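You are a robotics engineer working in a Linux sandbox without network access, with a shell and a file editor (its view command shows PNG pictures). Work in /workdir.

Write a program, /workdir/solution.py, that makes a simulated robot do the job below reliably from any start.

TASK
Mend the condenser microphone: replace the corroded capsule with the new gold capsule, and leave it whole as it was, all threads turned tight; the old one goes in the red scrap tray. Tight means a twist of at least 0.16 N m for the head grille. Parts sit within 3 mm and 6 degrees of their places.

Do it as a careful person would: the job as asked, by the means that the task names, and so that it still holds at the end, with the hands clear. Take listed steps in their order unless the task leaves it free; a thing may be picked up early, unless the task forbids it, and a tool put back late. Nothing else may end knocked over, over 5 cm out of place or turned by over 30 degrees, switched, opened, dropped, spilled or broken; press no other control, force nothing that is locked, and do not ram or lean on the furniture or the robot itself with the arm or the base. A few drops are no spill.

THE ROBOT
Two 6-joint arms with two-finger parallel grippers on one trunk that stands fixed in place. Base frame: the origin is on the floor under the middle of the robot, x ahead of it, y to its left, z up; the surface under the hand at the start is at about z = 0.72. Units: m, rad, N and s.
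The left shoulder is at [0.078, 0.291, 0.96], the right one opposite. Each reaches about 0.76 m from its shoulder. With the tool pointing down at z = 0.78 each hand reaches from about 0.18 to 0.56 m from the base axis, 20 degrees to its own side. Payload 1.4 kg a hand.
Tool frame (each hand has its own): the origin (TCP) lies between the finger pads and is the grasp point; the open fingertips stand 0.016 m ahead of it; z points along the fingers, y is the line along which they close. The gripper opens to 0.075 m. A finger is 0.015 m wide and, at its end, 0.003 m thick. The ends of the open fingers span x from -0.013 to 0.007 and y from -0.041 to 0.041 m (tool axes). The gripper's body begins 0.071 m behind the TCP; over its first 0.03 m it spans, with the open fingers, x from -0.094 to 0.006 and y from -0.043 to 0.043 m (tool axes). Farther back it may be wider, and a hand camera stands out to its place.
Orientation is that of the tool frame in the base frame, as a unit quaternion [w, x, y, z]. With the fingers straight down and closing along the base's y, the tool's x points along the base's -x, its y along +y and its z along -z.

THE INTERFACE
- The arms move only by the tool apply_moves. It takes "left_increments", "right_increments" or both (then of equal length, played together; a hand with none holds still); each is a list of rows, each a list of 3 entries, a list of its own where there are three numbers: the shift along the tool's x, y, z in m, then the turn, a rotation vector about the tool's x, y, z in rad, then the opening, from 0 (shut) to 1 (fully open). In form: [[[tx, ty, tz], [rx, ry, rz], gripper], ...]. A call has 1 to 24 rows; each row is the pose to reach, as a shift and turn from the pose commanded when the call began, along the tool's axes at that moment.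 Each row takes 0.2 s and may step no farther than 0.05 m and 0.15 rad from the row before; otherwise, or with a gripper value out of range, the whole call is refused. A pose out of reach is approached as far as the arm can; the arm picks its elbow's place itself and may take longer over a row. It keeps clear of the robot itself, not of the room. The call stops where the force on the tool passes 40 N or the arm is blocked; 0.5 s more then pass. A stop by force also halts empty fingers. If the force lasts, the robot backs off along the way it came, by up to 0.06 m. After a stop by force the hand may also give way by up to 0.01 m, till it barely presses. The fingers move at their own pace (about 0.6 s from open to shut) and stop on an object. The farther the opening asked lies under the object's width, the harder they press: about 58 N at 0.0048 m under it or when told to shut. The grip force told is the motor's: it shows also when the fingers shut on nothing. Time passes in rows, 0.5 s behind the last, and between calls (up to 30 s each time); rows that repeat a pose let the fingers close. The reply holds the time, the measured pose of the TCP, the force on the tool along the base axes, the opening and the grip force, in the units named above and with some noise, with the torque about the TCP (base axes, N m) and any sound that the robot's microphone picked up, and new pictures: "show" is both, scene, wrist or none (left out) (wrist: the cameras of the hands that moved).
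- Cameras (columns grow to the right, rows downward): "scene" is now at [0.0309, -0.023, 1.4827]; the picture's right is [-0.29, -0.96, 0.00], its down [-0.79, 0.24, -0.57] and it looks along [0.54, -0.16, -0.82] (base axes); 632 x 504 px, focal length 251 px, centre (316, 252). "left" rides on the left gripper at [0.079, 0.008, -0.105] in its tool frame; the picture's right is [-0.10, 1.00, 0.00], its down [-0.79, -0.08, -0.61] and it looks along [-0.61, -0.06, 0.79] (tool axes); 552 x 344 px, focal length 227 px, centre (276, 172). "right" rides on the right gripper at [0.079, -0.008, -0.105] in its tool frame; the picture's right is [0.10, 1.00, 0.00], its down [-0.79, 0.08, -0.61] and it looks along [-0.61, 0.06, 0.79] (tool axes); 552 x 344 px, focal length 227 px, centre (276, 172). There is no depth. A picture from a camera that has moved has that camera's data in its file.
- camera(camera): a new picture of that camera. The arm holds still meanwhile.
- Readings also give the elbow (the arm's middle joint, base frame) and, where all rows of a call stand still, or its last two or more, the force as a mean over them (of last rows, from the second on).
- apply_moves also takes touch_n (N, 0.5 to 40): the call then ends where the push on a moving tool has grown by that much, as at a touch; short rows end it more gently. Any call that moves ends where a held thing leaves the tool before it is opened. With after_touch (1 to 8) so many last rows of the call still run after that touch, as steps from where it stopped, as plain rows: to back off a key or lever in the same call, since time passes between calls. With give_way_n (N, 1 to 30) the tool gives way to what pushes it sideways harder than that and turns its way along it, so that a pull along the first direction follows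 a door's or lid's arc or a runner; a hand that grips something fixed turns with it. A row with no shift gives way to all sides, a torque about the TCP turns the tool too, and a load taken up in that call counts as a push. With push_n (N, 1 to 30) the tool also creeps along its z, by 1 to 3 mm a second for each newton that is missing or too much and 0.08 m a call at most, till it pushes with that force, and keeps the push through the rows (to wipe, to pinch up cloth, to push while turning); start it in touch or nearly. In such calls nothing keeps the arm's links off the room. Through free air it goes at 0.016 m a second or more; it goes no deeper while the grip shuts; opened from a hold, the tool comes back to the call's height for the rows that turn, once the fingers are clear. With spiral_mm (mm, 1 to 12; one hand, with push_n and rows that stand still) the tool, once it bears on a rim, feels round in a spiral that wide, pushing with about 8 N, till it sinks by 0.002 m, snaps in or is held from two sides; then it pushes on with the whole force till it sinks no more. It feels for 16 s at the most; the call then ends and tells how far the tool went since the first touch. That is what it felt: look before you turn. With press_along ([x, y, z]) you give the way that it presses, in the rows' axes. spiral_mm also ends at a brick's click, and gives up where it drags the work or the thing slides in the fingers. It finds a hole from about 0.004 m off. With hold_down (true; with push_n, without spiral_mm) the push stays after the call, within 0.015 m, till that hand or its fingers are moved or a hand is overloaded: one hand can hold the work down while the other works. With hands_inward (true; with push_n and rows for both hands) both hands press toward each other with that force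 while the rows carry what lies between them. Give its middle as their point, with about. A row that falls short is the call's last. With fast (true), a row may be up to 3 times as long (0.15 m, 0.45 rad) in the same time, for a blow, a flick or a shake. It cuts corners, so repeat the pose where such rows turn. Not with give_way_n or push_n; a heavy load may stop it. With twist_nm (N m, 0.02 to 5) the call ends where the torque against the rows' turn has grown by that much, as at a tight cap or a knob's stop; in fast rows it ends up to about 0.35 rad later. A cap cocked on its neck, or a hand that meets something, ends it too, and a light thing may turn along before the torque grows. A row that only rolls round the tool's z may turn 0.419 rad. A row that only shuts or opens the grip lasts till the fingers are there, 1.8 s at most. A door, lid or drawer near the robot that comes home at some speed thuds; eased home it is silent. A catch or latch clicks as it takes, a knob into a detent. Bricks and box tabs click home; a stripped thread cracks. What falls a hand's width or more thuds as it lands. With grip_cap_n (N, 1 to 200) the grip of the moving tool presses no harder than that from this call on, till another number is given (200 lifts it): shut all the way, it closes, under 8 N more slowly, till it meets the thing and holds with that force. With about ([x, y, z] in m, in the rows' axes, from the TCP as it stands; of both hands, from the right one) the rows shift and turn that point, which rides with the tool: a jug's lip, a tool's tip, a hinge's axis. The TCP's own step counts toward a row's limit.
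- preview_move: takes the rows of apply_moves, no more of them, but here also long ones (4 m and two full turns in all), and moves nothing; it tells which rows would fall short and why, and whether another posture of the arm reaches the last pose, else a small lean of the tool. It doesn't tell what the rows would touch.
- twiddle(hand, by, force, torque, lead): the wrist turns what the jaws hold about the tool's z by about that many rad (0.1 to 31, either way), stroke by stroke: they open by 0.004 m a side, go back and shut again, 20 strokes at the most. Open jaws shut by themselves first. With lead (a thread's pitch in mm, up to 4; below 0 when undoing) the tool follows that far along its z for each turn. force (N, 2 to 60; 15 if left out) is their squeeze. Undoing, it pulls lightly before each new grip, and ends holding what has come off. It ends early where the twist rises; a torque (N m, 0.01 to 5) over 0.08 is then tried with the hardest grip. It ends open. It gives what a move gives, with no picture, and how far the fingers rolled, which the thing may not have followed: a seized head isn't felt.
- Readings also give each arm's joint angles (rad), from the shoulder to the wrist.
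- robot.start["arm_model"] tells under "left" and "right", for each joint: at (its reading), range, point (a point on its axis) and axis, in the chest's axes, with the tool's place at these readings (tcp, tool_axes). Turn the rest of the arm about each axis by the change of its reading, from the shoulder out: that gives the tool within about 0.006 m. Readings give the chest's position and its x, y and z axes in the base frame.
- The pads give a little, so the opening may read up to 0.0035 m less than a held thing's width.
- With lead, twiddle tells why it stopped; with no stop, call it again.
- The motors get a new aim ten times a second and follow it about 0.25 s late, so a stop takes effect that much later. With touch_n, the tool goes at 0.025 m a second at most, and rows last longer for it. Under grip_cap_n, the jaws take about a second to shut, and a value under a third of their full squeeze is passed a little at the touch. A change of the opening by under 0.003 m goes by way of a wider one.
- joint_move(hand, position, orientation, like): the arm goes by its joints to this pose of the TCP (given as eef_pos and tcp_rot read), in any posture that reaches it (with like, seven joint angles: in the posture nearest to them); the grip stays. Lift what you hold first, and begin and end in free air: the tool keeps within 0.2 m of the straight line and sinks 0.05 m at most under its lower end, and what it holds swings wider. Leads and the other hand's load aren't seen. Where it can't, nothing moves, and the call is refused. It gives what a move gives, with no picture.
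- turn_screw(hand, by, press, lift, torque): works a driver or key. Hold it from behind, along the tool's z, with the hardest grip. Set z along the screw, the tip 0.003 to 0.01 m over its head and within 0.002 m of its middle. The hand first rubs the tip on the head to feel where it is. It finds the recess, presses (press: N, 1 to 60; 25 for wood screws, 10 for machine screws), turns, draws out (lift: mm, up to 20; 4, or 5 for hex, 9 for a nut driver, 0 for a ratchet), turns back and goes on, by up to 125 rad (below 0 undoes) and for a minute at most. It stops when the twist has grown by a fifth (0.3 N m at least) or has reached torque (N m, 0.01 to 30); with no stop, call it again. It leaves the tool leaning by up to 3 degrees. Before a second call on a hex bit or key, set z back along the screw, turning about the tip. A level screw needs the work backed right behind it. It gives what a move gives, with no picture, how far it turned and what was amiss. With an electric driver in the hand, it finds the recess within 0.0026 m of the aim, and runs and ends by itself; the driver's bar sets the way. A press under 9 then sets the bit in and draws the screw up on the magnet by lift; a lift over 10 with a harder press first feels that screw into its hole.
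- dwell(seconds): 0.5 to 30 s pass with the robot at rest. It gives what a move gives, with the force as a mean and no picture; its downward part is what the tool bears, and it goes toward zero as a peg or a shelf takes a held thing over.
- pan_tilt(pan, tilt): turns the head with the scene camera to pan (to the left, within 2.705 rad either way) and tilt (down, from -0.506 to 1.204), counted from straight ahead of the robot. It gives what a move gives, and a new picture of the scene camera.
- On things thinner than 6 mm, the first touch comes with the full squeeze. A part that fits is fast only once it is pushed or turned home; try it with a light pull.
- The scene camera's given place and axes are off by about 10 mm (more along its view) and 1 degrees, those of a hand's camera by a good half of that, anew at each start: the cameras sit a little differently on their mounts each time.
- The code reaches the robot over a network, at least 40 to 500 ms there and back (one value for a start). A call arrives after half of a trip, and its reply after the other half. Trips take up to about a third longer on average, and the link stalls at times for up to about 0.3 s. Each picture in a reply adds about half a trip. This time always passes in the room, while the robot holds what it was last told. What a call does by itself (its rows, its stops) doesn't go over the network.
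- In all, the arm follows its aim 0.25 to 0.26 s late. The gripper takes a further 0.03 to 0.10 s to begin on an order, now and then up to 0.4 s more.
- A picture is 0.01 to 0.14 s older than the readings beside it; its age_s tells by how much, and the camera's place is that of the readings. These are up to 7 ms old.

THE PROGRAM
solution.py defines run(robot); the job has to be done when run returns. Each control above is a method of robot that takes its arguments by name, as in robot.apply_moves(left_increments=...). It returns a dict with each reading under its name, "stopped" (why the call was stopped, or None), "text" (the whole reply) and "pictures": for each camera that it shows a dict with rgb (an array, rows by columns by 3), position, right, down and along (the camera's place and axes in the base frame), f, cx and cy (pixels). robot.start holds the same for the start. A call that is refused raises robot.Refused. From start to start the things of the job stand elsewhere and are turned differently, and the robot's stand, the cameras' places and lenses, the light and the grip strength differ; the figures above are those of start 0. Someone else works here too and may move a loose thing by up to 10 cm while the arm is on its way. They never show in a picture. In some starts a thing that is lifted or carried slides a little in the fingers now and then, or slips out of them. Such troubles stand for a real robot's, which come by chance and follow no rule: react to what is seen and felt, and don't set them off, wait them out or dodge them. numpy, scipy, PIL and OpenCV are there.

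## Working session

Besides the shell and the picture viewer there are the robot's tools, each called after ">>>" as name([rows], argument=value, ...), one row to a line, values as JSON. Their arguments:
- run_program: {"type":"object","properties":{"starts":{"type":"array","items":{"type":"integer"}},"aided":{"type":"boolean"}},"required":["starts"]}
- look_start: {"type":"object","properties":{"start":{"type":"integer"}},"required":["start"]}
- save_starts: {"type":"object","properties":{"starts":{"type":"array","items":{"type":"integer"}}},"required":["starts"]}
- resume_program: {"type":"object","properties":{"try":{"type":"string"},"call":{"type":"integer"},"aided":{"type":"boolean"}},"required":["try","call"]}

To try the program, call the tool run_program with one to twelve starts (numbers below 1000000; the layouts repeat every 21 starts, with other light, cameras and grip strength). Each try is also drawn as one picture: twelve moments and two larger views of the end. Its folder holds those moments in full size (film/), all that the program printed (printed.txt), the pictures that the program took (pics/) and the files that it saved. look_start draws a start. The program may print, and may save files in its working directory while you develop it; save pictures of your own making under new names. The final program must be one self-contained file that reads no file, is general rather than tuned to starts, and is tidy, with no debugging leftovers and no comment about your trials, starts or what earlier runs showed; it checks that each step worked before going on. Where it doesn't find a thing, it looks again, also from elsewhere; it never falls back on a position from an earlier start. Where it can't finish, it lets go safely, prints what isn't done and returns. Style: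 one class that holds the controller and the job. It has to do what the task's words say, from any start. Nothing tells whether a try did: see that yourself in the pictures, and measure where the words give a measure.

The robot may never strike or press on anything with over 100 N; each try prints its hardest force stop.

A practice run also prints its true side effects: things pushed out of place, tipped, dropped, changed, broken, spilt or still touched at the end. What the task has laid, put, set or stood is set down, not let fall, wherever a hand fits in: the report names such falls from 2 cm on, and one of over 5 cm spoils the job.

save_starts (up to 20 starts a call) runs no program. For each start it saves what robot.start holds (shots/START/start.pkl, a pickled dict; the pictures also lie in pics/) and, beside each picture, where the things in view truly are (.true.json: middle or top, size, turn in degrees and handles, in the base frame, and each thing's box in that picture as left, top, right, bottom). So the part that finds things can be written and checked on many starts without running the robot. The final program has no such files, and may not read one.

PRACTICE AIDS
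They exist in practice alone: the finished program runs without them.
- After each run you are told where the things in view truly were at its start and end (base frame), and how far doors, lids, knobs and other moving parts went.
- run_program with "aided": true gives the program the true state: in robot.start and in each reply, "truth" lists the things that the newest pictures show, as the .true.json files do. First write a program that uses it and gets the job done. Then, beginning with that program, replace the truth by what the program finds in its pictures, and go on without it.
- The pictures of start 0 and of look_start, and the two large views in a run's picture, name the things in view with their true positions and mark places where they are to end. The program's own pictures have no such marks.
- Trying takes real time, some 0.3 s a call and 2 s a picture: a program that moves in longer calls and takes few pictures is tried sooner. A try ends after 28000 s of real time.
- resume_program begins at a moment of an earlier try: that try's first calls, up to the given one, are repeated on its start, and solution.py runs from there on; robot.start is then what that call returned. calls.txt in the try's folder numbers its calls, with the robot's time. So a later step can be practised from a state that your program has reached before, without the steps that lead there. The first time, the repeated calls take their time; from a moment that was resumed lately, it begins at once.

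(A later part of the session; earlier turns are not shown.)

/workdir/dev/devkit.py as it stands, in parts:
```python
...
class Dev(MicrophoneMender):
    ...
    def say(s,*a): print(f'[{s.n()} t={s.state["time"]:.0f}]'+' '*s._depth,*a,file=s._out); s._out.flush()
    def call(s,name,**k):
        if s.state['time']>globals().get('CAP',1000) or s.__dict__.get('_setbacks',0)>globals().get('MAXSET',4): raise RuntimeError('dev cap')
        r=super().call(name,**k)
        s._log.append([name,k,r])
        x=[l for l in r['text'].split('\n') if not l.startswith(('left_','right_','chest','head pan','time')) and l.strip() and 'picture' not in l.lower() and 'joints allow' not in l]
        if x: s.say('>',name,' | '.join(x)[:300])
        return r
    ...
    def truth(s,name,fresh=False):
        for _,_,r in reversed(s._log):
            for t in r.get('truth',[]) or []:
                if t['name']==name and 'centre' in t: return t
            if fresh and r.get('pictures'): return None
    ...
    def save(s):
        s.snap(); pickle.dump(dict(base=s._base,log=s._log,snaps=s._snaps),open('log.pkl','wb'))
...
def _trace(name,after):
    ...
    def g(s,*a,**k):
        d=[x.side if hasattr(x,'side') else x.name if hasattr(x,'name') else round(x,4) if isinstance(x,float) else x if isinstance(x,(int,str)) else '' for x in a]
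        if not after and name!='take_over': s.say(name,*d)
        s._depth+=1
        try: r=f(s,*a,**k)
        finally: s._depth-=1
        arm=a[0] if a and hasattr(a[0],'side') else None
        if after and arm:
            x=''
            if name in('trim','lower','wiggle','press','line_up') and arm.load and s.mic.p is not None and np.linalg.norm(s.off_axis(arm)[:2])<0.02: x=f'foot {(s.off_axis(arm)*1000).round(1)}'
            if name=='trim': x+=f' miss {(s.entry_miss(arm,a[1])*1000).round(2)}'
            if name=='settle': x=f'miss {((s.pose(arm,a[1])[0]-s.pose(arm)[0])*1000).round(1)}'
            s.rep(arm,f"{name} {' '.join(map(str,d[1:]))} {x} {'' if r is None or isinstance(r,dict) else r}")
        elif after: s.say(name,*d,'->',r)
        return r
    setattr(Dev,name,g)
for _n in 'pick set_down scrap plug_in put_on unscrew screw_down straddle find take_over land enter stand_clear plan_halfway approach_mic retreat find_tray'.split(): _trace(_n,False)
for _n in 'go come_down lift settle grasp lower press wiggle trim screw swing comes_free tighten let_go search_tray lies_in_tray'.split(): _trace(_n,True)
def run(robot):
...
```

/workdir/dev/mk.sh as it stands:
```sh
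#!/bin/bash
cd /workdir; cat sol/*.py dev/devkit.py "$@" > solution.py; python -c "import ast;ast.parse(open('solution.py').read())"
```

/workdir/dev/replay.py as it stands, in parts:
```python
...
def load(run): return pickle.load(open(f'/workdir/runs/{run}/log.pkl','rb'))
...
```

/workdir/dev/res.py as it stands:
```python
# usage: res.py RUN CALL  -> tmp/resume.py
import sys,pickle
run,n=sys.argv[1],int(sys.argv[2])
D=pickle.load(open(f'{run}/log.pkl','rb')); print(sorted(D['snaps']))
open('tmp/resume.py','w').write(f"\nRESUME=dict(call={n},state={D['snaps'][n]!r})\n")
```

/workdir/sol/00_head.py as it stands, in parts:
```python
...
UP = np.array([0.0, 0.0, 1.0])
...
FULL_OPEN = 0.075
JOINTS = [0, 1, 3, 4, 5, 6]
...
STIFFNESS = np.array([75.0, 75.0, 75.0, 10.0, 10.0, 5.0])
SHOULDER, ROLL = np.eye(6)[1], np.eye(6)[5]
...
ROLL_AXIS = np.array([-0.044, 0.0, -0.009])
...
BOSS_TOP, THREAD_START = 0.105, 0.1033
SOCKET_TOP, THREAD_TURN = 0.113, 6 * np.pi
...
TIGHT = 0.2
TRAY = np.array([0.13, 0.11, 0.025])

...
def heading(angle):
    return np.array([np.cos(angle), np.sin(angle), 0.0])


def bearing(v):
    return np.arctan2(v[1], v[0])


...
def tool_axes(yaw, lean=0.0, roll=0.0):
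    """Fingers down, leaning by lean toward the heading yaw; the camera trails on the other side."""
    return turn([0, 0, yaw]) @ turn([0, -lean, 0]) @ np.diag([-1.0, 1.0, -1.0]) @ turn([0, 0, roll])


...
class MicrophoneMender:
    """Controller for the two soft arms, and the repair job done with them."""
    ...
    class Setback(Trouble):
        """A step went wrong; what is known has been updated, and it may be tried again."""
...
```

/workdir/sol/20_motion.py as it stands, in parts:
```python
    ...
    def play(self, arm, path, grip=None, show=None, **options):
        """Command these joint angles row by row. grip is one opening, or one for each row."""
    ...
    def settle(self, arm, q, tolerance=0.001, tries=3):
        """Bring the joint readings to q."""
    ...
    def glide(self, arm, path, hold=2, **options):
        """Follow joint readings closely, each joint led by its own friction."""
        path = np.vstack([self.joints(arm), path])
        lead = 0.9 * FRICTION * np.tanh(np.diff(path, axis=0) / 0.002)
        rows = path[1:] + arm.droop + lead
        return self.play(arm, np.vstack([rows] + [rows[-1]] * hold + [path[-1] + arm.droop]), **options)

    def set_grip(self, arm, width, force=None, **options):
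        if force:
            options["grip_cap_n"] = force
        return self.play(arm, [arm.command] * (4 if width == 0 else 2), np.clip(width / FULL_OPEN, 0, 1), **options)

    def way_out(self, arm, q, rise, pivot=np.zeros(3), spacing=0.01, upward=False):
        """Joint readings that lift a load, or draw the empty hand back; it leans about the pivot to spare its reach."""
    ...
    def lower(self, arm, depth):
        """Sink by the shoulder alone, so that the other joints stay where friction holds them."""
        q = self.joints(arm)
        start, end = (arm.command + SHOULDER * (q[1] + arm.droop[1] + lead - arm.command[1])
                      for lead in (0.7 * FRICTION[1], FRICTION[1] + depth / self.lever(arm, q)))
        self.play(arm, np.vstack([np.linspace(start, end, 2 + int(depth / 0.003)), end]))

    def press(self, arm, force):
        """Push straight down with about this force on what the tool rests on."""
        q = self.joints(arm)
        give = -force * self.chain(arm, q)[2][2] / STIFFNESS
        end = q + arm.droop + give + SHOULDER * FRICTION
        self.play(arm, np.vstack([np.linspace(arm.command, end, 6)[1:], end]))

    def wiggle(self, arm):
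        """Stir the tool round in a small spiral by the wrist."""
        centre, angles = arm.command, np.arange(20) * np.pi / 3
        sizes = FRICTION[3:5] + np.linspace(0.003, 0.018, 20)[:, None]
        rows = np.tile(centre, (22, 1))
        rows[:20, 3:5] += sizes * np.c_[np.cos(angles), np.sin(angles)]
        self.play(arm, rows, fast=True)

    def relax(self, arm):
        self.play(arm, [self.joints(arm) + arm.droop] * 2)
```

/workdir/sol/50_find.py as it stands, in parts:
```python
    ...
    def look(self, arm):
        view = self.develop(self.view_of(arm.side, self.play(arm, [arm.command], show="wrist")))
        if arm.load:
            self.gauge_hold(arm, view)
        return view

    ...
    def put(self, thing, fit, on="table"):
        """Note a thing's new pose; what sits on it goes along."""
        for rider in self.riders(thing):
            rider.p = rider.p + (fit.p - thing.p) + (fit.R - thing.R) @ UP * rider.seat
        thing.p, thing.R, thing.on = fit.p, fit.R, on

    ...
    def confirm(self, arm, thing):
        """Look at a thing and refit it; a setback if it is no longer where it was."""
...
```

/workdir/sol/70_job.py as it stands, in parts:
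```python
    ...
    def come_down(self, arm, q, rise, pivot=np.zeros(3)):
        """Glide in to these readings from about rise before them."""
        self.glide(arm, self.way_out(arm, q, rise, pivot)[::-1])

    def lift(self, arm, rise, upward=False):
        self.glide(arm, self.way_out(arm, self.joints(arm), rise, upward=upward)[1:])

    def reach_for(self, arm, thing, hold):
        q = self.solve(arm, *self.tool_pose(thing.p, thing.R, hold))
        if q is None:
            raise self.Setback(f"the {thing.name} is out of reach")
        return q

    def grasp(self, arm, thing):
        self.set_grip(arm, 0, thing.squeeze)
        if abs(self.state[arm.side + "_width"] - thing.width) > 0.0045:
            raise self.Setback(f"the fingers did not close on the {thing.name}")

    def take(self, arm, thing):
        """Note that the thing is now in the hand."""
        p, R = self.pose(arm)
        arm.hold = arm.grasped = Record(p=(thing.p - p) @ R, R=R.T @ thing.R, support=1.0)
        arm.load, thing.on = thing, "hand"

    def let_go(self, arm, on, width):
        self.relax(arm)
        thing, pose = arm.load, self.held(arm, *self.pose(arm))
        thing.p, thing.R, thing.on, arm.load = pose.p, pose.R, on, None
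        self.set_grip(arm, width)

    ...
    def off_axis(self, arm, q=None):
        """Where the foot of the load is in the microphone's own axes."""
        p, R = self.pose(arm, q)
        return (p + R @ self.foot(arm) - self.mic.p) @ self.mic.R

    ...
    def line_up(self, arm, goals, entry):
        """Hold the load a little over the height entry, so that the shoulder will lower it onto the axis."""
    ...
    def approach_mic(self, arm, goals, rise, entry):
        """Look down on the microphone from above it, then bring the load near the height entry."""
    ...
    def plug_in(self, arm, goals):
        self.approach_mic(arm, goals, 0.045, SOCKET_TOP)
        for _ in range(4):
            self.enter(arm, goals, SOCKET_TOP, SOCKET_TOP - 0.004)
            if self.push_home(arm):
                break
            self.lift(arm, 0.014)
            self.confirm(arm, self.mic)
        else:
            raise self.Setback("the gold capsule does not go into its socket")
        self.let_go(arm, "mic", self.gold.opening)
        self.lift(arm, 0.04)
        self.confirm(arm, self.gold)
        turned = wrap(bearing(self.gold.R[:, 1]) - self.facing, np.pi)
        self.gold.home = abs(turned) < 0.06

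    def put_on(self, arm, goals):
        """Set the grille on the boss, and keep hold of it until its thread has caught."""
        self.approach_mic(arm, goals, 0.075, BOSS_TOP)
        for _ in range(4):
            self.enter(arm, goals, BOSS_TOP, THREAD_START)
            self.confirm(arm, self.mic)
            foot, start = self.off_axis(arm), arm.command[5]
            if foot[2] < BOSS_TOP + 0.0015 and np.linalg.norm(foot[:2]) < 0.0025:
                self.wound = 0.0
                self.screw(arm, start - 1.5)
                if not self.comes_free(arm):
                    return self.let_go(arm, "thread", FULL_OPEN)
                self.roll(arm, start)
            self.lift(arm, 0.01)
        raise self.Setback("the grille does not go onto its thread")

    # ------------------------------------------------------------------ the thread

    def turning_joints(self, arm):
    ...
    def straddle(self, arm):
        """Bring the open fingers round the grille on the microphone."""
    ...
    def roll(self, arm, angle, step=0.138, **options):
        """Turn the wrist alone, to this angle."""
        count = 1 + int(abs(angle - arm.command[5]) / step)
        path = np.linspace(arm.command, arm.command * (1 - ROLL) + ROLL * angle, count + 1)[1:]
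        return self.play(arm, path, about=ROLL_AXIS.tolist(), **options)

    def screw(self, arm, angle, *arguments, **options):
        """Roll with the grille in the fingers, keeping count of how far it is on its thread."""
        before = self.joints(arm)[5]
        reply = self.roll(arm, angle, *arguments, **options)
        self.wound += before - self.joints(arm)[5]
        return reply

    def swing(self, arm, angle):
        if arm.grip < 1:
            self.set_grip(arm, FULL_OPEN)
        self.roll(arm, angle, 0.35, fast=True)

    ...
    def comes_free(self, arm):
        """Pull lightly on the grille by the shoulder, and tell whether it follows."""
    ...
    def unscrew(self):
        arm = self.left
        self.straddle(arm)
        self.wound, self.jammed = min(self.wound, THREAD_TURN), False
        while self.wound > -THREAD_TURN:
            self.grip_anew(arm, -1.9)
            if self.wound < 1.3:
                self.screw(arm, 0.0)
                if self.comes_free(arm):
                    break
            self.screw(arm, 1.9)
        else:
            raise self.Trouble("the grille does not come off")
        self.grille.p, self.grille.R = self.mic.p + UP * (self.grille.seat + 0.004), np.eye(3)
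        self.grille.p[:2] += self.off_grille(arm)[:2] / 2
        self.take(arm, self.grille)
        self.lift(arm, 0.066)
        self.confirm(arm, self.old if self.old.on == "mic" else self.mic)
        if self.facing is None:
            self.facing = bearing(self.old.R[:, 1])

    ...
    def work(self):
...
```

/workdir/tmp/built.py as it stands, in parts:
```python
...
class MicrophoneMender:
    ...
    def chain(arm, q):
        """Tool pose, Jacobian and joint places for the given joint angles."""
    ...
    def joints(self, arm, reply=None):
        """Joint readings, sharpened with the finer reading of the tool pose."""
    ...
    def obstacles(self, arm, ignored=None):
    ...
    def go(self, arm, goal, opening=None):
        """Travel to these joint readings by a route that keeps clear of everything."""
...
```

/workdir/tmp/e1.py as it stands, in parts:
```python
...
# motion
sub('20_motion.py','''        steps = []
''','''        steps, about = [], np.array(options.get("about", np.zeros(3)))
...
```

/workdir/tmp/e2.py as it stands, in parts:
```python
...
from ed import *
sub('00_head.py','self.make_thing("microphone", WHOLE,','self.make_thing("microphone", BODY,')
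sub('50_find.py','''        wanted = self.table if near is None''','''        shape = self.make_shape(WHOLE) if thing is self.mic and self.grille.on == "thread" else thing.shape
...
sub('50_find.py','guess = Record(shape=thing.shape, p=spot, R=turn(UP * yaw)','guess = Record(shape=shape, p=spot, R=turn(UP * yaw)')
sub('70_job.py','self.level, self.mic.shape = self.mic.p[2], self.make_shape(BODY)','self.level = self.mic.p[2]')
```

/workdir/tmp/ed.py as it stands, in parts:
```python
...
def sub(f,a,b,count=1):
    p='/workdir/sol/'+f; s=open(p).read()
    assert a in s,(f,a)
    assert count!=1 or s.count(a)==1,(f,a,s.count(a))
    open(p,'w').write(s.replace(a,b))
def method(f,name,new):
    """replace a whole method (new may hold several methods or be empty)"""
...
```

View /workdir/tmp/a.png

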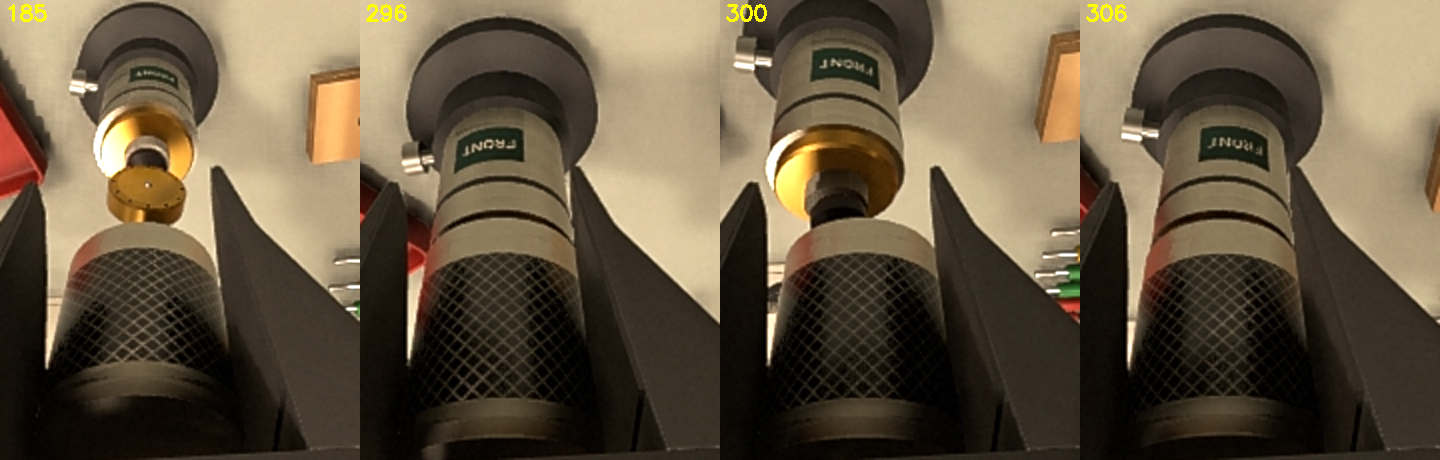

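```bash
cd /workdir && python - <<'EOF'
import json,glob
for f in sorted(glob.glob('shots/15/pics/*.true.json')): print(f, json.dumps(json.load(open(f)))[:1500])
from PIL import Image
a=Image.open('runs/025_start3/film.png').crop((0,600,1280,1000)); b=Image.open('start0/pics/000_scene.png')
c=Image.new('RGB',(1280,904)); c.paste(a,(0,0)); c.paste(b,(0,400)); c.paste(Image.open('start0/pics/000_left.png'),(640,400)); c.save('tmp/a.png')
EOF
```

```text
shots/15/pics/000_left.true.json {"time_s": 0.0, "things": [{"name": "microphone body", "centre": [0.542, 0.181, 0.777], "size": [0.092, 0.092, 0.113], "yaw": -103.0, "tilt": 0, "foot_top_z": [0.72, 0.833], "box": [246, 144, 290, 190]}, {"name": "gold capsule", "centre": [0.567, 0.092, 0.744], "size": [0.034, 0.02, 0.049], "yaw": -96.0, "tilt": 0, "foot_top_z": [0.72, 0.769], "box": [226, 171, 237, 189]}, {"name": "head grille", "centre": [0.542, 0.181, 0.852], "size": [0.054, 0.054, 0.067], "yaw": -103.0, "tilt": 0, "foot_top_z": [0.818, 0.885], "box": [249, 184, 281, 231]}, {"name": "red scrap tray", "top": [0.56, -0.256, 0.724], "size": [0.12, 0.1], "yaw": -69.0}, {"name": "capsule holder", "centre": [0.553, 0.293, 0.729], "size": [0.07, 0.06, 0.019], "yaw": -91.0, "tilt": 0, "foot_top_z": [0.72, 0.739], "box": [304, 150, 334, 178]}, {"name": "red scrap tray", "centre": [0.56, -0.256, 0.732], "size": [0.13, 0.11, 0.025], "yaw": -69.0, "tilt": 0, "foot_top_z": [0.72, 0.745], "box": [45, 158, 125, 209]}]}
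shots/15/pics/000_right.true.json {"time_s": 0.0, "things": [{"name": "microphone body", "centre": [0.542, 0.181, 0.777], "size": [0.092, 0.092, 0.113], "yaw": -103.0, "tilt": 0, "foot_top_z": [0.72, 0.833]}, {"name": "gold capsule", "centre": [0.567, 0.092, 0.744], "size": [0.034, 0.02, 0.049], "yaw": -96.0, "tilt": 0, "foot_top_z": [0.72, 0.769], "box": [301, 213, 316, 231]}, {"name": "head grille", "centre": [0.542, 0.181, 0.852], "size": [0.054, 0.054, 0.067], "yaw": -103.0, "tilt": 0, "foot_top_z": [0.818, 0.885]}, {"name": "red scrap tray", "top": [0.56, -0.256, 0.724], "size": [0.12, 0.1], "yaw": -69.0}, {"name": "capsule holder", "centre": [0.553, 0.293, 0.729], "size": [0.07, 0.06, 0.019], "yaw": -91.0, "tilt": 0, "foot_top_z": [0.72, 0.739], "box": [375, 212, 408, 238]}, {"name": "red scrap tray", "centre": [0.56, -0.256, 0.732], "size": [0.13, 0.11, 0.025], "yaw": -69.0, "tilt": 0, "foot_top_z": [0.72, 0.745], "box": [113, 167, 177, 206]}]}
shots/15/pics/000_scene.true.json {"time_s": 0.0, "things": [{"name": "microphone body", "centre": [0.542, 0.181, 0.777], "size": [0.092, 0.092, 0.113], "yaw": -103.0, "tilt": 0, "foot_top_z": [0.72, 0.833], "box": [222, 247, 256, 281]}, {"name": "gold capsule", "centre": [0.567, 0.092, 0.744], "size": [0.034, 0.02, 0.049], "yaw": -96.0, "tilt": 0, "foot_top_z": [0.72, 0.769], "box": [264, 247, 276, 260]}, {"name": "head grille", "centre": [0.542, 0.181, 0.852], "size": [0.054, 0.054, 0.067], "yaw": -103.0, "tilt": 0, "foot_top_z": [0.818, 0.885], "box": [216, 223, 243, 255]}, {"name": "red scrap tray", "top": [0.56, -0.256, 0.724], "size": [0.12, 0.1], "yaw": -69.0}, {"name": "capsule holder", "centre": [0.553, 0.293, 0.729], "size": [0.07, 0.06, 0.019], "yaw": -91.0, "tilt": 0, "foot_top_z": [0.72, 0.739], "box": [184, 253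, 214, 275]}, {"name": "red scrap tray", "centre": [0.56, -0.256, 0.732], "size": [0.13, 0.11, 0.025], "yaw": -69.0, "tilt": 0, "foot_top_z": [0.72, 0.745], "box": [368, 233, 419, 275]}]}
```

View /workdir/tmp/a.png

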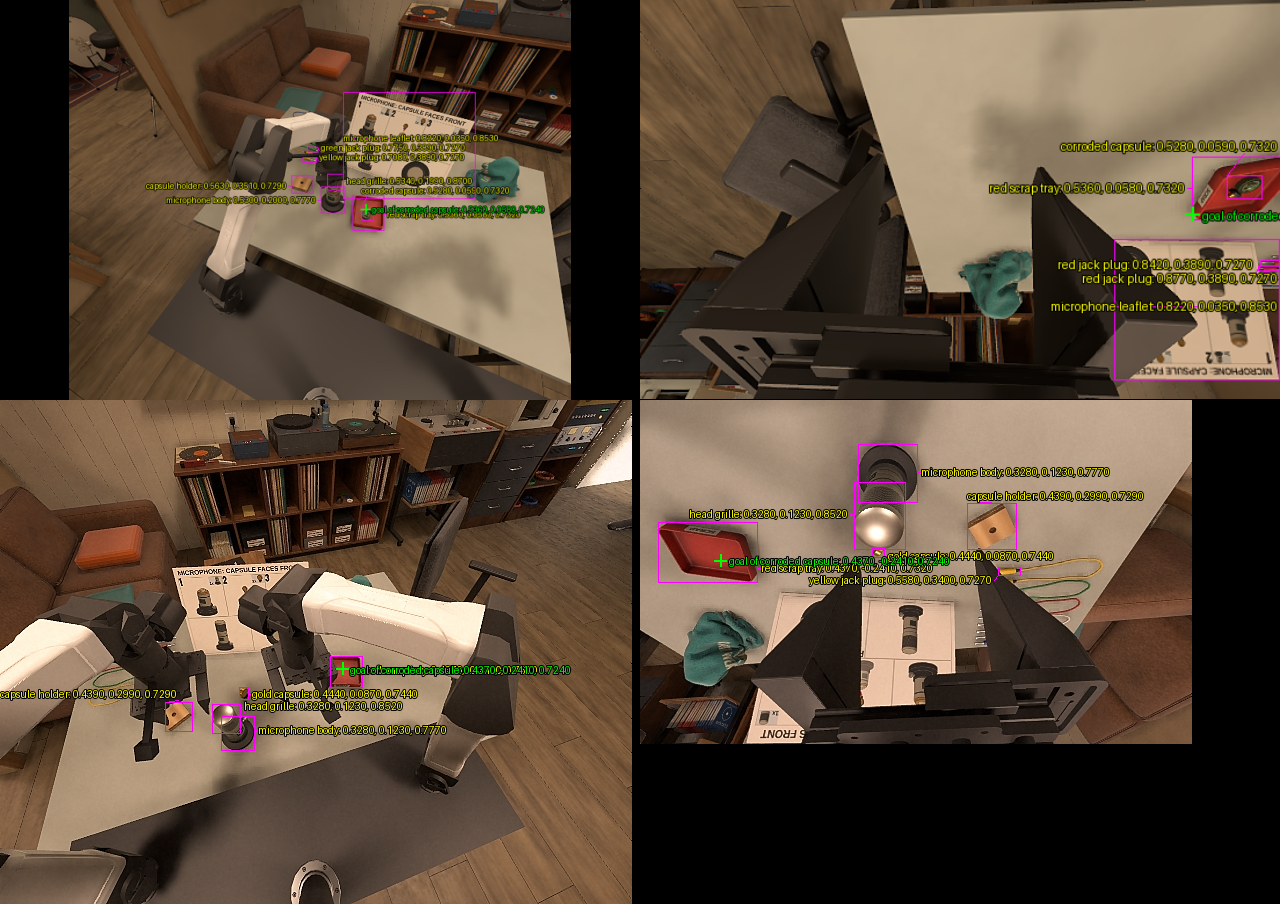

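```bash
cd /workdir && cat > tmp/e3.py <<'EOF'
import sys; sys.path.insert(0,'tmp')
from ed import *
sub('00_head.py','''TRAY = np.array''','''# The microphone's weight (N), and the farthest from the shoulder that the wrist stands upright over it with ease.
MIC_WEIGHT, EASY_REACH = 6.0, 0.493
TRAY = np.array''')
sub('20_motion.py','''    def relax(self, arm):''','''    def feel_round(self, arm):
        """The robot's own spiral search; a touch after it makes the command known again."""
        rows = arm.side + "_increments"
        if not self.call("apply_moves", **{rows: [[[0, 0, 0], [0, 0, 0], arm.grip]] * 3}, push_n=4, spiral_mm=5)["stopped"]:
            self.call("apply_moves", **{rows: [[[0, 0, 0.004 * k], [0, 0, 0], arm.grip] for k in range(1, 9)]}, touch_n=0.5)
        arm.command = self.joints(arm)

    def relax(self, arm):''')
method('70_job.py','pick','''
    def close_on(self, arm, thing, hold, rise):
        """Come in over a thing, correct by sight and grasp it."""
        self.go(arm, self.way_out(arm, self.reach_for(arm, thing, hold), rise, hold.p)[-1], thing.opening)
        self.confirm(arm, thing)
        self.come_down(arm, self.reach_for(arm, thing, hold), rise, hold.p)
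        for _ in range(3):
            view = self.confirm(arm, thing)
            q = self.reach_for(arm, thing, hold)
            if np.linalg.norm(((thing.p - view.tool_p) @ view.tool_R - hold.p) * [0.8, 1, 0.7]) < 0.002:
                break
            self.settle(arm, q, 0.0018, 2)
        self.grasp(arm, thing)

    def pick(self, arm, thing, hold):
        rise = 0.075 if thing is self.grille else 0.06
        self.close_on(arm, thing, hold, rise)
        self.take(arm, thing)
        self.lift(arm, rise)
        self.look(arm)

    def draw_near(self, arm):
        """Lift the microphone by its grille and stand it a little nearer."""
        out = bearing(self.mic.p - arm.points[0])
        points = self.obstacles(arm, self.mic).data
        low = cKDTree(points[points[:, 2] < self.level + 0.026])
        shift = max((-0.035 * heading(out + angle) for angle in (0, 0.4, -0.4, 0.8, -0.8)),
                    key=lambda shift: min(low.query(self.mic.p + shift)[0], 0.07))
        self.close_on(arm, self.grille, Record(p=np.array([-0.008, 0, -0.006]), R=tool_axes(out, 0.45).T), 0.075)
        q = self.joints(arm)
        J = self.chain(arm, q)[2]
        up, over = (np.linalg.lstsq(J, np.r_[way, 0, 0, 0], rcond=None)[0] for way in (0.012 * UP, shift))
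        up += MIC_WEIGHT * J[2] / STIFFNESS
        self.glide(arm, np.vstack([np.linspace(q + a, q + b, 7)[1:] for a, b in ((0, up), (up, up + over), (up + over, over))]))
        self.relax(arm)
        self.put(self.mic, Record(p=self.mic.p + shift, R=self.mic.R))
        self.set_grip(arm, FULL_OPEN)
        self.lift(arm, 0.075)
        self.confirm(arm, self.grille)
''')
method('70_job.py','enter','''
    def enter(self, arm, goals, entry):
        """Lower the load's foot along the axis until it is in past the height entry, or rests on the rim."""
        self.line_up(arm, goals, entry)
        self.lower(arm, self.off_axis(arm)[2] - entry + 0.006)
''')
sub('70_job.py','''            self.enter(arm, goals, SOCKET_TOP, SOCKET_TOP - 0.004)
''','''            self.enter(arm, goals, SOCKET_TOP)
            if self.off_axis(arm)[2] > SOCKET_TOP - 0.004:
                self.press(arm, 2)
                self.wiggle(arm)
''')
method('70_job.py','put_on','''
    def put_on(self, arm, goals):
        """Set the grille on the boss, and keep hold of it until its thread has caught."""
        self.approach_mic(arm, goals, 0.075, BOSS_TOP)
        for attempt in range(3):
            self.enter(arm, goals, BOSS_TOP)
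            self.press(arm, 5)
            if attempt or self.off_axis(arm)[2] > THREAD_START - 0.001:
                self.feel_round(arm)
            self.press(arm, 3)
            self.wound, start = 0.0, arm.command[5]
            self.screw(arm, max(start - 1.5, -1.95))
            if not self.comes_free(arm):
                return self.let_go(arm, "thread", FULL_OPEN)
            self.roll(arm, start)
            self.lift(arm, 0.006)
        raise self.Setback("the grille does not go onto its thread")
''')
sub('70_job.py','''        arm = self.left
        self.straddle(arm)
        self.wound, self.jammed = min''','''        arm = self.left
        for _ in range(3):
            if np.linalg.norm((self.mic.p - arm.points[0])[:2]) > EASY_REACH:
                self.draw_near(arm)
        self.straddle(arm)
        self.wound, self.jammed = min''')
EOF
python tmp/e3.py; sed -i "s/for _n in 'pick set_down/for _n in 'draw_near pick set_down/; s/for _n in 'go come_down/for _n in 'feel_round go come_down/; s/if name in('trim','lower'/if name in('feel_round','trim','lower'/" dev/devkit.py
cat > dev/x12.py <<'EOF'
CAP=1100
def reverse(s,n):
    arm=s.left
    s.straddle(arm); s.grasp(arm,s.grille); s.press(arm,3); q0=s.joints(arm)[5]
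    for k in range(n):
        s.roll(arm,max(arm.command[5],s.joints(arm)[5]+0.02)+0.012); s.play(arm,[arm.command])
        s.say('REV',k,'turned',round(s.joints(arm)[5]-q0,4),'lag',round(arm.command[5]-s.joints(arm)[5],4),'T',s.state['left_torque'])
    s.relax(arm); s.swing(arm,0.0); s.lift(arm,0.075); s.confirm(arm,s.grille)
def experiment(s):
    s.work(); reverse(s,16)
EOF
dev/mk.sh tmp/resume.py dev/x12.py
```

```text
(no output)
```

>>> resume_program(try="024_start3", call=183, aided=true)

```text
start 3: the program ran to its end; ended at 752 s after 111 calls; force stops 0; side effects: none; picture: runs/026_start3/film.png
truly, at the start (base frame, m): microphone body middle [0.524, 0.206, 0.777], turned -106.0 degrees; gold capsule middle [0.536, 0.419, 0.744], turned -11.0 degrees; head grille middle [0.524, 0.206, 0.852], turned -106.0 degrees; red scrap tray top [0.536, 0.058, 0.724], turned 14.0 degrees; red scrap tray middle [0.536, 0.058, 0.732], turned 14.0 degrees; capsule holder middle [0.563, 0.351, 0.729], turned -87.0 degrees
truly, at the end (base frame, m): microphone body middle [0.523, 0.205, 0.777], turned -108.0 degrees; head grille middle [0.523, 0.205, 0.852], turned 49.0 degrees; corroded capsule middle [0.528, 0.059, 0.732], turned -118.0 degrees; red scrap tray top [0.536, 0.058, 0.724], turned 14.0 degrees; capsule holder middle [0.563, 0.351, 0.729], turned -87.0 degrees; red scrap tray middle [0.536, 0.058, 0.732], turned 14.0 degrees; yellow jack plug middle [0.708, 0.389, 0.727], turned 180.0 degrees; yellow jack plug middle [0.743, 0.389, 0.727], turned 180.0 degrees; green jack plug middle [0.775, 0.389, 0.727], turned 180.0 degrees; microphone leaflet middle [0.822, 0.035, 0.853], turned -93.0 degrees; green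 jack plug middle [0.81, 0.389, 0.727], turned 180.0 degrees; yellow session lead middle [0.725, 0.525, 0.723]; red jack plug middle [0.842, 0.389, 0.727], turned 180.0 degrees
```

```bash
cd /workdir; cat > tmp/sh.sh <<'EOF'
#!/bin/bash
# sh.sh RUN FROM TO [exclude]
awk -v a=$2 -v b=$3 '{n=substr($1,2)+0} n>=a && n<=b' /workdir/runs/$1/dev.txt | grep -vE "${4:-badge}" | sed 's/  */ /g' | cut -c1-${W:-215}
EOF
chmod +x tmp/sh.sh; tmp/sh.sh 026_start3 186 400 "badge|swing|grasp"
```

```text
[186 t=537] come_down 0.057 p [0.4732 0.2103 0.8586] z [-0.035 -0. -0.999] dq [ 0 -13 -19 1 0 10] roll 0.264 F [-0.4, -0.5, -1.4] w 0.0493
[186 t=537] enter left 0.105
[187 t=542] settle 0.002 2 miss [ 0.1 -0.1 -1.8] p [0.4778 0.2095 0.8581] z [-0.007 -0.006 -1. ] dq [ 1 -15 -10 -1 0 0] roll 0.274 F [-2.1, -0.3, -1.1] w 0.0493
[188 t=543] hold grille sup 0.70 [-46.8 -0. -8.9] up [ 0.017 0.002 -1. ] T[0.523, 0.207, 0.873] y43.0 t3 d[ 1.7 2.6 -6.3] yaw45 tilt0.8
[188 t=543] track microphone True sup 0.83 moved [ 1.3 -0.4 -0.7] T[0.524, 0.206, 0.777] y-106.0 t0 d[-1.1 3.5 -4.9] yaw-0 tilt0.5
[190 t=554] trim 0.105 foot [ 4.5 -1. 118.8] miss [ 0.62 -0.24] p [0.4804 0.2088 0.8585] z [ 0.004 -0.01 -1. ] dq [ 1 -14 -7 -2 0 0] roll 0.274 F [-1.8, -0.5, -3.1] w 0.0493
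[191 t=557] lower 0.0198 foot [ -0.4 -0. 102.3] p [0.4763 0.2095 0.8438] z [-0.032 -0.001 -0.999] dq [ 0 21 -7 -3 -2 0] roll 0.274 F [-4.1, 0.7, -0.7] w 0.0493
[192 t=559] press 5 foot [ 2. 0.1 99.4] p [0.4785 0.2097 0.8406] z [-0.026 -0.001 -1. ] dq [ 1 30 3 -11 5 0] roll 0.274 F [-3.6, 1.8, 1.6] w 0.0493
[193 t=561] press 3 foot [ 2. -0.6 99.5] p [0.4785 0.2091 0.8407] z [-0.026 -0.002 -1. ] dq [ 0 25 -2 -13 4 0] roll 0.274 F [-4.5, 0.2, 3.7] w 0.0493
[194 t=564] screw -1.226 p [0.5177 0.2543 0.8399] z [-0.025 0.004 -1. ] dq [ 1 25 -1 -14 -1 -45] roll -1.181 F [-5.8, 1.1, 0.6] w 0.0493
[199 t=570] comes_free False p [0.5185 0.2541 0.8411] z [-0.023 0.003 -1. ] dq [ 0 -12 -12 1 0 19] roll -1.201 F [3.0, 0.0, -2.5] w 0.0493
[201 t=572] let_go thread 0.075 p [0.5185 0.2542 0.8412] z [-0.023 0.002 -1. ] dq [ 1 -16 -10 0 1 2] roll -1.203 F [2.1, -0.7, 0.3] w 0.075
[201 t=572] == ADVANCE [('micr', 'table', False), ('gril', 'thread', False), ('corr', 'tray', True), ('gold', 'mic', np.True_)] cpu 2
[201 t=572] screw_down
[201 t=572] straddle left
[203 t=575] track microphone True sup 0.94 moved [ 0.6 -0.8 0.2] T[0.524, 0.206, 0.777] y-106.0 t0 d[-0.5 2.7 -4.7] yaw-0 tilt0.5
[204 t=580] settle miss [ 0.2 0.1 -0.4] p [0.4814 0.2209 0.8384] z [-0. -0.002 -1. ] dq [ 1 -15 -11 0 1 1] roll -0.002 F [2.5, -0.3, 0.2] w 0.075
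[207 t=592] screw -1.65 0.138 p [0.5369 0.2514 0.8388] z [-0.005 -0. -1. ] dq [ 2 -15 -8 -7 1 -32] roll -1.618 F [0.9, 0.4, 0.1] w 0.049
[211 t=605] screw -1.65 0.138 p [0.5369 0.2506 0.8389] z [-0.004 -0.005 -1. ] dq [ 2 -15 -7 -6 5 -34] roll -1.616 F [0.2, -0.4, 0.0] w 0.0491
[215 t=620] screw -1.65 0.138 p [0.5356 0.251 0.839 ] z [-0.008 -0.006 -1. ] dq [ 3 -14 -8 -9 7 -46] roll -1.604 F [1.5, -0.3, -0.3] w 0.0491
[219 t=633] screw -1.65 0.138 p [0.5363 0.2497 0.8392] z [-0.005 -0.008 -1. ] dq [ 1 -15 -6 -8 8 -44] roll -1.606 F [-0.8, 0.2, -0.6] w 0.0491
[223 t=648] screw -1.65 0.138 p [0.5365 0.2511 0.8394] z [-0.004 -0.008 -1. ] dq [ 4 -14 -6 -8 9 -46] roll -1.604 F [0.8, -0.7, 0.1] w 0.0491
[227 t=657] screw 1.0738 0.138 p [0.4936 0.1756 0.8405] z [-0.004 -0.01 -1. ] dq [ 2 -14 -6 -8 10 -33] roll 1.107 F [-3.1, 0.7, 0.4] w 0.0494
[228 t=661] > apply_moves stopped in row 10 (left hand): the torque grew by the amount asked; the commanded pose is now the measured one
[228 t=661] screw 0.2571 0.036 p [0.4846 0.1863 0.8403] z [-0.007 -0.011 -1. ] dq [0 0 0 0 0 0] roll 0.792 F [0.9, -0.2, 0.0] w 0.0494
[229 t=663] press 3 p [0.4848 0.1865 0.8395] z [-0.007 -0.009 -1. ] dq [ 1 25 -2 -8 8 -2] roll 0.794 F [-1.8, 0.4, 2.6] w 0.0494
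[230 t=664] screw 0.6973 p [0.4837 0.1884 0.8393] z [-0.008 -0.008 -1. ] dq [ 1 24 -1 -9 8 -55] roll 0.752 F [-7.2, 1.2, 2.0] w 0.0494
[232 t=666] screw 0.6464 p [0.4828 0.19 0.8391] z [-0.008 -0.008 -1. ] dq [ 0 23 0 -9 8 -57] roll 0.703 F [-3.9, -0.8, 1.4] w 0.0494
[234 t=668] screw 0.6008 p [0.4822 0.1918 0.8393] z [-0.008 -0.008 -1. ] dq [ 1 24 0 -9 8 -59] roll 0.66 F [-4.2, 0.6, 2.3] w 0.0494
[236 t=669] screw 0.5571 p [0.4815 0.194 0.8395] z [-0.008 -0.008 -1. ] dq [ 1 24 0 -9 8 -59] roll 0.616 F [-2.8, -0.5, 2.6] w 0.0494
[238 t=671] screw 0.5137 p [0.4808 0.1948 0.8393] z [-0.007 -0.008 -1. ] dq [ -1 24 0 -9 8 -63] roll 0.576 F [-2.6, 0.9, 2.0] w 0.0494
[240 t=673] screw 0.4735 p [0.4803 0.1968 0.8394] z [-0.008 -0.008 -1. ] dq [ 0 23 1 -10 8 -64] roll 0.538 F [-3.8, -0.7, 2.4] w 0.0494
[242 t=675] screw 0.439 p [0.4805 0.198 0.8393] z [-0.007 -0.009 -1. ] dq [ 1 23 1 -9 8 -79] roll 0.518 F [-0.6, -0.7, 3.9] w 0.0494
[244 t=677] tighten 0.28730106601355837 p [0.4802 0.1976 0.8403] z [-0.007 -0.01 -1. ] dq [ 0 -13 -11 -2 3 -3] roll 0.517 F [-3.0, 0.7, -0.5] w 0.0494
[247 t=683] lift 0.075 p [0.4843 0.2167 0.9199] z [ 0.015 -0.015 -1. ] dq [ -1 -11 3 3 1 3] roll 0.066 F [-2.2, -0.1, -1.2] w 0.075
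[248 t=684] track microphone True sup 0.88 moved [-1.3 -0.7 -0.4] T[0.523, 0.205, 0.777] y-109.0 t0 d[-0.6 3. -5.2] yaw-0 tilt0.7
[248 t=684] rider grille True sup 0.89 rel [ -0. -0.2 131.1] T[0.523, 0.205, 0.852] y40.0 t0 d[ 0.3 3.1 -5.6] yaw-0 tilt1.2
[248 t=684] straddle left
[249 t=686] go 0.075 p [0.4801 0.2186 0.9154] z [-0.004 -0.009 -1. ] dq [ 2 -18 6 -16 10 -22] roll 0.023 F [6.1, -1.2, 1.7] w 0.075
[250 t=687] track microphone True sup 0.89 moved [ 1.3 -0.8 0.3] T[0.523, 0.205, 0.777] y-109.0 t0 d[ 0.6 2.1 -4.8] yaw-0 tilt0.6
[250 t=687] rider grille True sup 0.88 rel [ -0.1 -0.2 130.9] T[0.523, 0.205, 0.852] y40.0 t0 d[ 1.3 2.1 -5.4] yaw-0 tilt0.9
[251 t=690] come_down 0.075 p [0.4845 0.2176 0.8487] z [ 0.021 -0.012 -1. ] dq [ 2 8 -5 -5 8 -15] roll 0.016 F [-3.1, 0.5, -0.4] w 0.075
[252 t=692] track microphone True sup 0.94 moved [-0.6 0.5 -0.6] T[0.523, 0.205, 0.777] y-109.0 t0 d[-0. 2.5 -5.4] yaw-0 tilt0.5
[255 t=708] settle miss [ 0.1 0.1 -0.6] p [0.4811 0.2196 0.8379] z [ 0.001 0.001 -1. ] dq [-1 -3 -7 1 -3 -7] roll 0.002 F [1.5, -0.4, -0.3] w 0.075
[257 t=712] press 3 p [0.4812 0.2204 0.8367] z [-0.001 0.005 -1. ] dq [ 0 34 3 -12 -3 -7] roll 0.002 F [-7.8, 0.9, 3.6] w 0.0491
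[259 t=714] REV 0 turned 0.0011 lag 0.0309 T [-0.08, -0.23, -0.19]
[261 t=716] REV 1 turned 0.0031 lag 0.0409 T [-0.2, -0.22, -0.32]
[263 t=718] REV 2 turned 0.0165 lag 0.0395 T [-0.11, -0.23, -0.31]
[265 t=720] REV 3 turned 0.0277 lag 0.0403 T [-0.1, -0.23, -0.33]
[267 t=722] REV 4 turned 0.0417 lag 0.0383 T [-0.1, -0.18, -0.32]
[269 t=724] REV 5 turned 0.0483 lag 0.0437 T [-0.07, -0.25, -0.36]
[271 t=726] REV 6 turned 0.0642 lag 0.0398 T [-0.09, -0.23, -0.34]
[273 t=728] REV 7 turned 0.0796 lag 0.0364 T [-0.04, -0.25, -0.34]
[275 t=730] REV 8 turned 0.0844 lag 0.0436 T [-0.04, -0.27, -0.3]
[277 t=732] REV 9 turned 0.1011 lag 0.0389 T [0.02, -0.27, -0.34]
[279 t=734] REV 10 turned 0.1171 lag 0.0349 T [-0.01, -0.27, -0.31]
[281 t=736] REV 11 turned 0.1252 lag 0.0388 T [-0.02, -0.31, -0.29]
[283 t=738] REV 12 turned 0.1361 lag 0.0399 T [-0.01, -0.24, -0.3]
[285 t=740] REV 13 turned 0.1548 lag 0.0332 T [0.01, -0.23, -0.32]
[287 t=742] REV 14 turned 0.1634 lag 0.0366 T [-0.01, -0.2, -0.29]
[289 t=744] REV 15 turned 0.1725 lag 0.0395 T [0.0, -0.26, -0.29]
[293 t=750] lift 0.075 p [0.4822 0.2189 0.9106] z [-0.002 0.005 -1. ] dq [ 0 -10 -5 6 0 1] roll 0.039 F [0.3, 0.2, -0.7] w 0.075
[294 t=751] track microphone True sup 0.88 moved [-0.5 0.2 0.4] T[0.523, 0.205, 0.777] y-108.0 t0 d[-0.3 2.8 -5.1] yaw-0 tilt0.8
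[294 t=751] rider grille True sup 0.85 rel [ 0. -0.2 130.9] T[0.523, 0.205, 0.852] y49.0 t0 d[ 0.6 3.1 -5.7] yaw-0 tilt1.1
[294 t=751] END cpu 3
```

```bash
cd /workdir && cat tmp/c1.py; python tmp/c1.py runs/026_start3 226 262 | cut -c1-200
```

```text
import sys; sys.path.insert(0,'dev')
import pickle,numpy as np
D=pickle.load(open(f'runs/{sys.argv[1]}/log.pkl','rb'))
for n in range(int(sys.argv[2]),int(sys.argv[3])):
    name,k,r=D['log'][n-D['base']]
    h='left' if 'left_increments' in k else 'right'
    print(n,round(r['time'],1),len(k.get(h+'_increments',[])),'roll',r[h+'_joint angles'][6],'T',r[h+'_torque'],'F',r[h+'_contact_force'],'w',r[h+'_width'],r[h+'_gripper_force'],r.get('heard',''),(r['stopped'] or '')[:60])Traceback (most recent call last):
  File "/workdir/tmp/c1.py", line 3, in <module>
    D=pickle.load(open(f'runs/{sys.argv[1]}/log.pkl','rb'))
                  ~~~~^^^^^^^^^^^^^^^^^^^^^^^^^^^^^^^^^^^^
FileNotFoundError: [Errno 2] No such file or directory: 'runs/runs/026_start3/log.pkl'
```

```bash
cd /workdir && cat > tmp/c4.py <<'EOF'
import sys,pickle,numpy as np,glob
sys.path.insert(0,'dev')
src=''.join(open(f).read() for f in sorted(glob.glob('sol/*.py'))); exec(src)
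import re
for run in sys.argv[1:]:
    D=pickle.load(open(f'runs/{run}/log.pkl','rb'))
    m=pickle.loads(list(D['snaps'].values())[-1]); arm=m['left']
    X=[]
    for line in open(f'runs/{run}/dev.txt'):
        g=re.match(r'\[(\d+) .*(screw|press|settle|come_down).* dq \[(.*?)\] roll',line)
        if not g: continue
        n=int(g[1]); dq=np.array(g[3].split(),float)/1000; r=D['log'][n-D['base']][2]
        q=np.array(r['left_joint angles'])[JOINTS]; J=MicrophoneMender.chain(arm,q)[2]
        tau=-J.T@np.r_[r['left_contact_force'],r['left_torque']]
        X.append(np.r_[dq,tau,g[2]=='screw'])
    X=np.array(X)
    for j in range(6):
        a=np.polyfit(X[:,j],X[:,6+j],1); print(run,j,a.round(3),np.std(np.polyval(a,X[:,j])-X[:,6+j]).round(3))
    print(X[X[:,-1]>0][:,[5,11]].round(3).T)
EOF
python tmp/c4.py 026_start3 024_start10
```

```text
026_start3 0 [20.88  -0.041] 0.24
026_start3 1 [ 2.5025e+01 -1.6000e-02] 0.407
026_start3 2 [-21.32   -0.472] 0.573
026_start3 3 [93.671  0.1  ] 0.424
026_start3 4 [ 1.1736e+01 -7.0000e-03] 0.138
026_start3 5 [4.987 0.043] 0.09
[[-0.045 -0.032 -0.034 -0.046 -0.044 -0.046 -0.033  0.    -0.055 -0.057
  -0.059 -0.059 -0.063 -0.064 -0.079]
 [-0.204 -0.085 -0.118 -0.036 -0.169 -0.092  0.071 -0.022 -0.067 -0.247
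  -0.213 -0.319 -0.27  -0.391 -0.583]]
024_start10 0 [-0.576  0.031] 0.269
024_start10 1 [25.978 -0.242] 0.744
024_start10 2 [42.376 -0.075] 0.715
024_start10 3 [ 1.787 -0.386] 0.611
024_start10 4 [5.265 0.033] 0.115
024_start10 5 [ 4.035 -0.011] 0.091
[[ 0.043  0.043  0.043  0.045  0.047  0.04  -0.023 -0.043 -0.022 -0.027
  -0.046 -0.046 -0.041  0.    -0.057 -0.059 -0.057 -0.056 -0.057 -0.076]
 [ 0.155  0.215  0.201  0.177 -0.05   0.114 -0.284 -0.072 -0.045 -0.113
  -0.21  -0.005 -0.058 -0.028 -0.081 -0.24  -0.398 -0.217 -0.317 -0.597]]
```

```bash
cd /workdir && python dev/res.py runs/024_start3 14 && cat > dev/x13.py <<'EOF'
CAP=1100
def steps(s,n,sign,tag,step=0.016):
    arm=s.left; out=[]
    for k in range(n):
        c=sign*max(sign*arm.command[5],sign*s.joints(arm)[5]+0.012)+sign*step
        s.play(arm,[arm.command*(1-ROLL)+ROLL*c]*3,about=ROLL_AXIS.tolist())
        out.append((s.joints(arm)[5],arm.command[5]-s.joints(arm)[5],s.state['left_torque'][2]))
        if abs(out[-1][1])>0.085: break
    s.say(tag,'\n',(np.array(out).T*1000).round().astype(int))
def experiment(s):
    arm=s.left
    s.straddle(arm); steps(s,6,1,'FREE'); s.grasp(arm,s.grille); s.press(arm,3); s.look(arm); s.say(s.truth('head grille'),s.truth('microphone body'))
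    steps(s,28,1,'REV')
    s.look(arm); s.say(s.truth('head grille'),s.truth('microphone body'))
    s.press(arm,6); steps(s,34,-1,'FWD')
    s.look(arm); s.say(s.truth('head grille'),s.truth('microphone body'))
    s.press(arm,3); steps(s,12,1,'REV')
    s.look(arm); s.say(s.truth('head grille'),s.truth('microphone body'))
EOF
dev/mk.sh tmp/resume.py dev/x13.py
```

```text
[14, 54, 62, 85, 118, 122, 183, 241, 249, 280, 336]
```

>>> resume_program(try="024_start3", call=14, aided=true)

```text
start 3: the program ran to its end; ended at 190 s after 94 calls; force stops 0; side effects: mc grille is still touched; picture: runs/027_start3/film.png
truly, at the start (base frame, m): microphone body middle [0.524, 0.206, 0.777], turned -106.0 degrees; gold capsule middle [0.536, 0.419, 0.744], turned -11.0 degrees; head grille middle [0.524, 0.206, 0.852], turned -106.0 degrees; red scrap tray top [0.536, 0.058, 0.724], turned 14.0 degrees; red scrap tray middle [0.536, 0.058, 0.732], turned 14.0 degrees; capsule holder middle [0.563, 0.351, 0.729], turned -87.0 degrees
truly, at the end (base frame, m): microphone body middle [0.524, 0.206, 0.777], turned -106.0 degrees; gold capsule middle [0.536, 0.419, 0.744], turned -11.0 degrees; head grille middle [0.524, 0.206, 0.852], turned -98.0 degrees; red scrap tray top [0.536, 0.058, 0.724], turned 14.0 degrees; capsule holder middle [0.563, 0.351, 0.729], turned -87.0 degrees; red scrap tray middle [0.536, 0.058, 0.732], turned 14.0 degrees; yellow jack plug middle [0.708, 0.389, 0.727], turned 180.0 degrees; yellow jack plug middle [0.743, 0.389, 0.727], turned 180.0 degrees; green jack plug middle [0.775, 0.389, 0.727], turned 180.0 degrees; microphone leaflet middle [0.822, 0.035, 0.853], turned -93.0 degrees; green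 jack plug middle [0.81, 0.389, 0.727], turned 180.0 degrees; yellow session lead middle [0.725, 0.525, 0.723]; red jack plug middle [0.842, 0.389, 0.727], turned 180.0 degrees
```

```bash
cd /workdir; grep -vE "badge|track|rider|go |come_down|settle" runs/027_start3/dev.txt | sed -E "s/'size[^]]*\], //g; s/'foot_top_z[^}]*//g" | cut -c1-240
```

```text
[14 t=46] straddle left
[26 t=74] FREE 
 [[  9  30  41  61  73  96]
 [ 19  14  19  15  18  12]
 [-50 -90 -40 -40 -70 -50]]
[27 t=77] grasp grille   p [0.4804 0.2173 0.8357] z [-0.     0.003 -1.   ] dq [ 2 -6 -4  1 -2 12] roll 0.096 F [-1.0, 0.7, 0.7] w 0.0491
[28 t=79] press 3   p [0.4805 0.2174 0.8345] z [-0.001  0.005 -1.   ] dq [  0  33   6 -11  -1   2] roll 0.095 F [-1.5, 0.2, 3.8] w 0.0491
[29 t=80] {'name': 'head grille', 'centre': [0.524, 0.206, 0.852], 'yaw': -106.0, 'tilt': 0, } {'name': 'microphone body', 'centre': [0.524, 0.206, 0.777], 'yaw': -106.0, 'tilt': 0, }
[57 t=119] REV 
 [[  98   99  103  129  141  155  169  192  206  220  234  252  272  292  305  332  346  362  378  398  407  429  445  457  479  494  510  527]
 [  25   40   52   43   46   48   50   44   46   47   50   48   44   40   42   31   33   34   33   30   37   30   31   35   29   29   30   28]
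 [-110 -320 -350 -310 -400 -340 -320 -320 -270 -310 -340 -300 -300 -290 -290 -240 -230 -210 -260 -200 -210 -200 -150 -170 -150 -170 -170 -120]]
[58 t=120] {'name': 'head grille', 'centre': [0.524, 0.206, 0.852], 'yaw': -82.0, 'tilt': 0, } {'name': 'microphone body', 'centre': [0.524, 0.206, 0.777], 'yaw': -106.0, 'tilt': 0, }
[59 t=122] press 6   p [0.4815 0.1993 0.8338] z [-0.003  0.01  -1.   ] dq [ -1  51  15 -22   9   3] roll 0.525 F [-5.0, 1.3, 6.5] w 0.0491
[93 t=169] FWD 
 [[523 511 495 476 469 456 436 422 404 393 374 363 344 330 314 299 286 269 251 242 225 208 192 178 162 148 134 115 102  92  82  64  45  31]
 [-26 -30 -29 -26 -36 -39 -34 -36 -34 -40 -37 -42 -39 -40 -40 -42 -45 -44 -42 -49 -47 -47 -46 -49 -48 -51 -53 -50 -53 -58 -65 -63 -60 -62]
 [120 190 180 190 220 220 190 190 240 210 220 260 280 280 270 280 260 280 260 310 310 320 350 310 350 330 330 330 320 400 470 510 470 450]]
[94 t=170] {'name': 'head grille', 'centre': [0.524, 0.206, 0.852], 'yaw': -107.0, 'tilt': 0, } {'name': 'microphone body', 'centre': [0.524, 0.206, 0.777], 'yaw': -107.0, 'tilt': 0, }
[95 t=172] press 3   p [0.4798 0.2207 0.8347] z [-0.012  0.01  -1.   ] dq [ -1  36   6 -15   0  -1] roll 0.033 F [-5.2, 1.4, 5.4] w 0.0491
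[107 t=189] REV 
 [[  35   37   45   61   75   93  110  124  138  158  173  192]
 [  25   40   48   48   50   48   47   49   50   47   48   45]
 [-110 -280 -340 -370 -330 -330 -310 -310 -360 -330 -360 -300]]
[108 t=190] {'name': 'head grille', 'centre': [0.524, 0.206, 0.852], 'yaw': -98.0, 'tilt': 0, } {'name': 'microphone body', 'centre': [0.524, 0.206, 0.777], 'yaw': -106.0, 'tilt': 0, }
[108 t=190] END cpu 1
```

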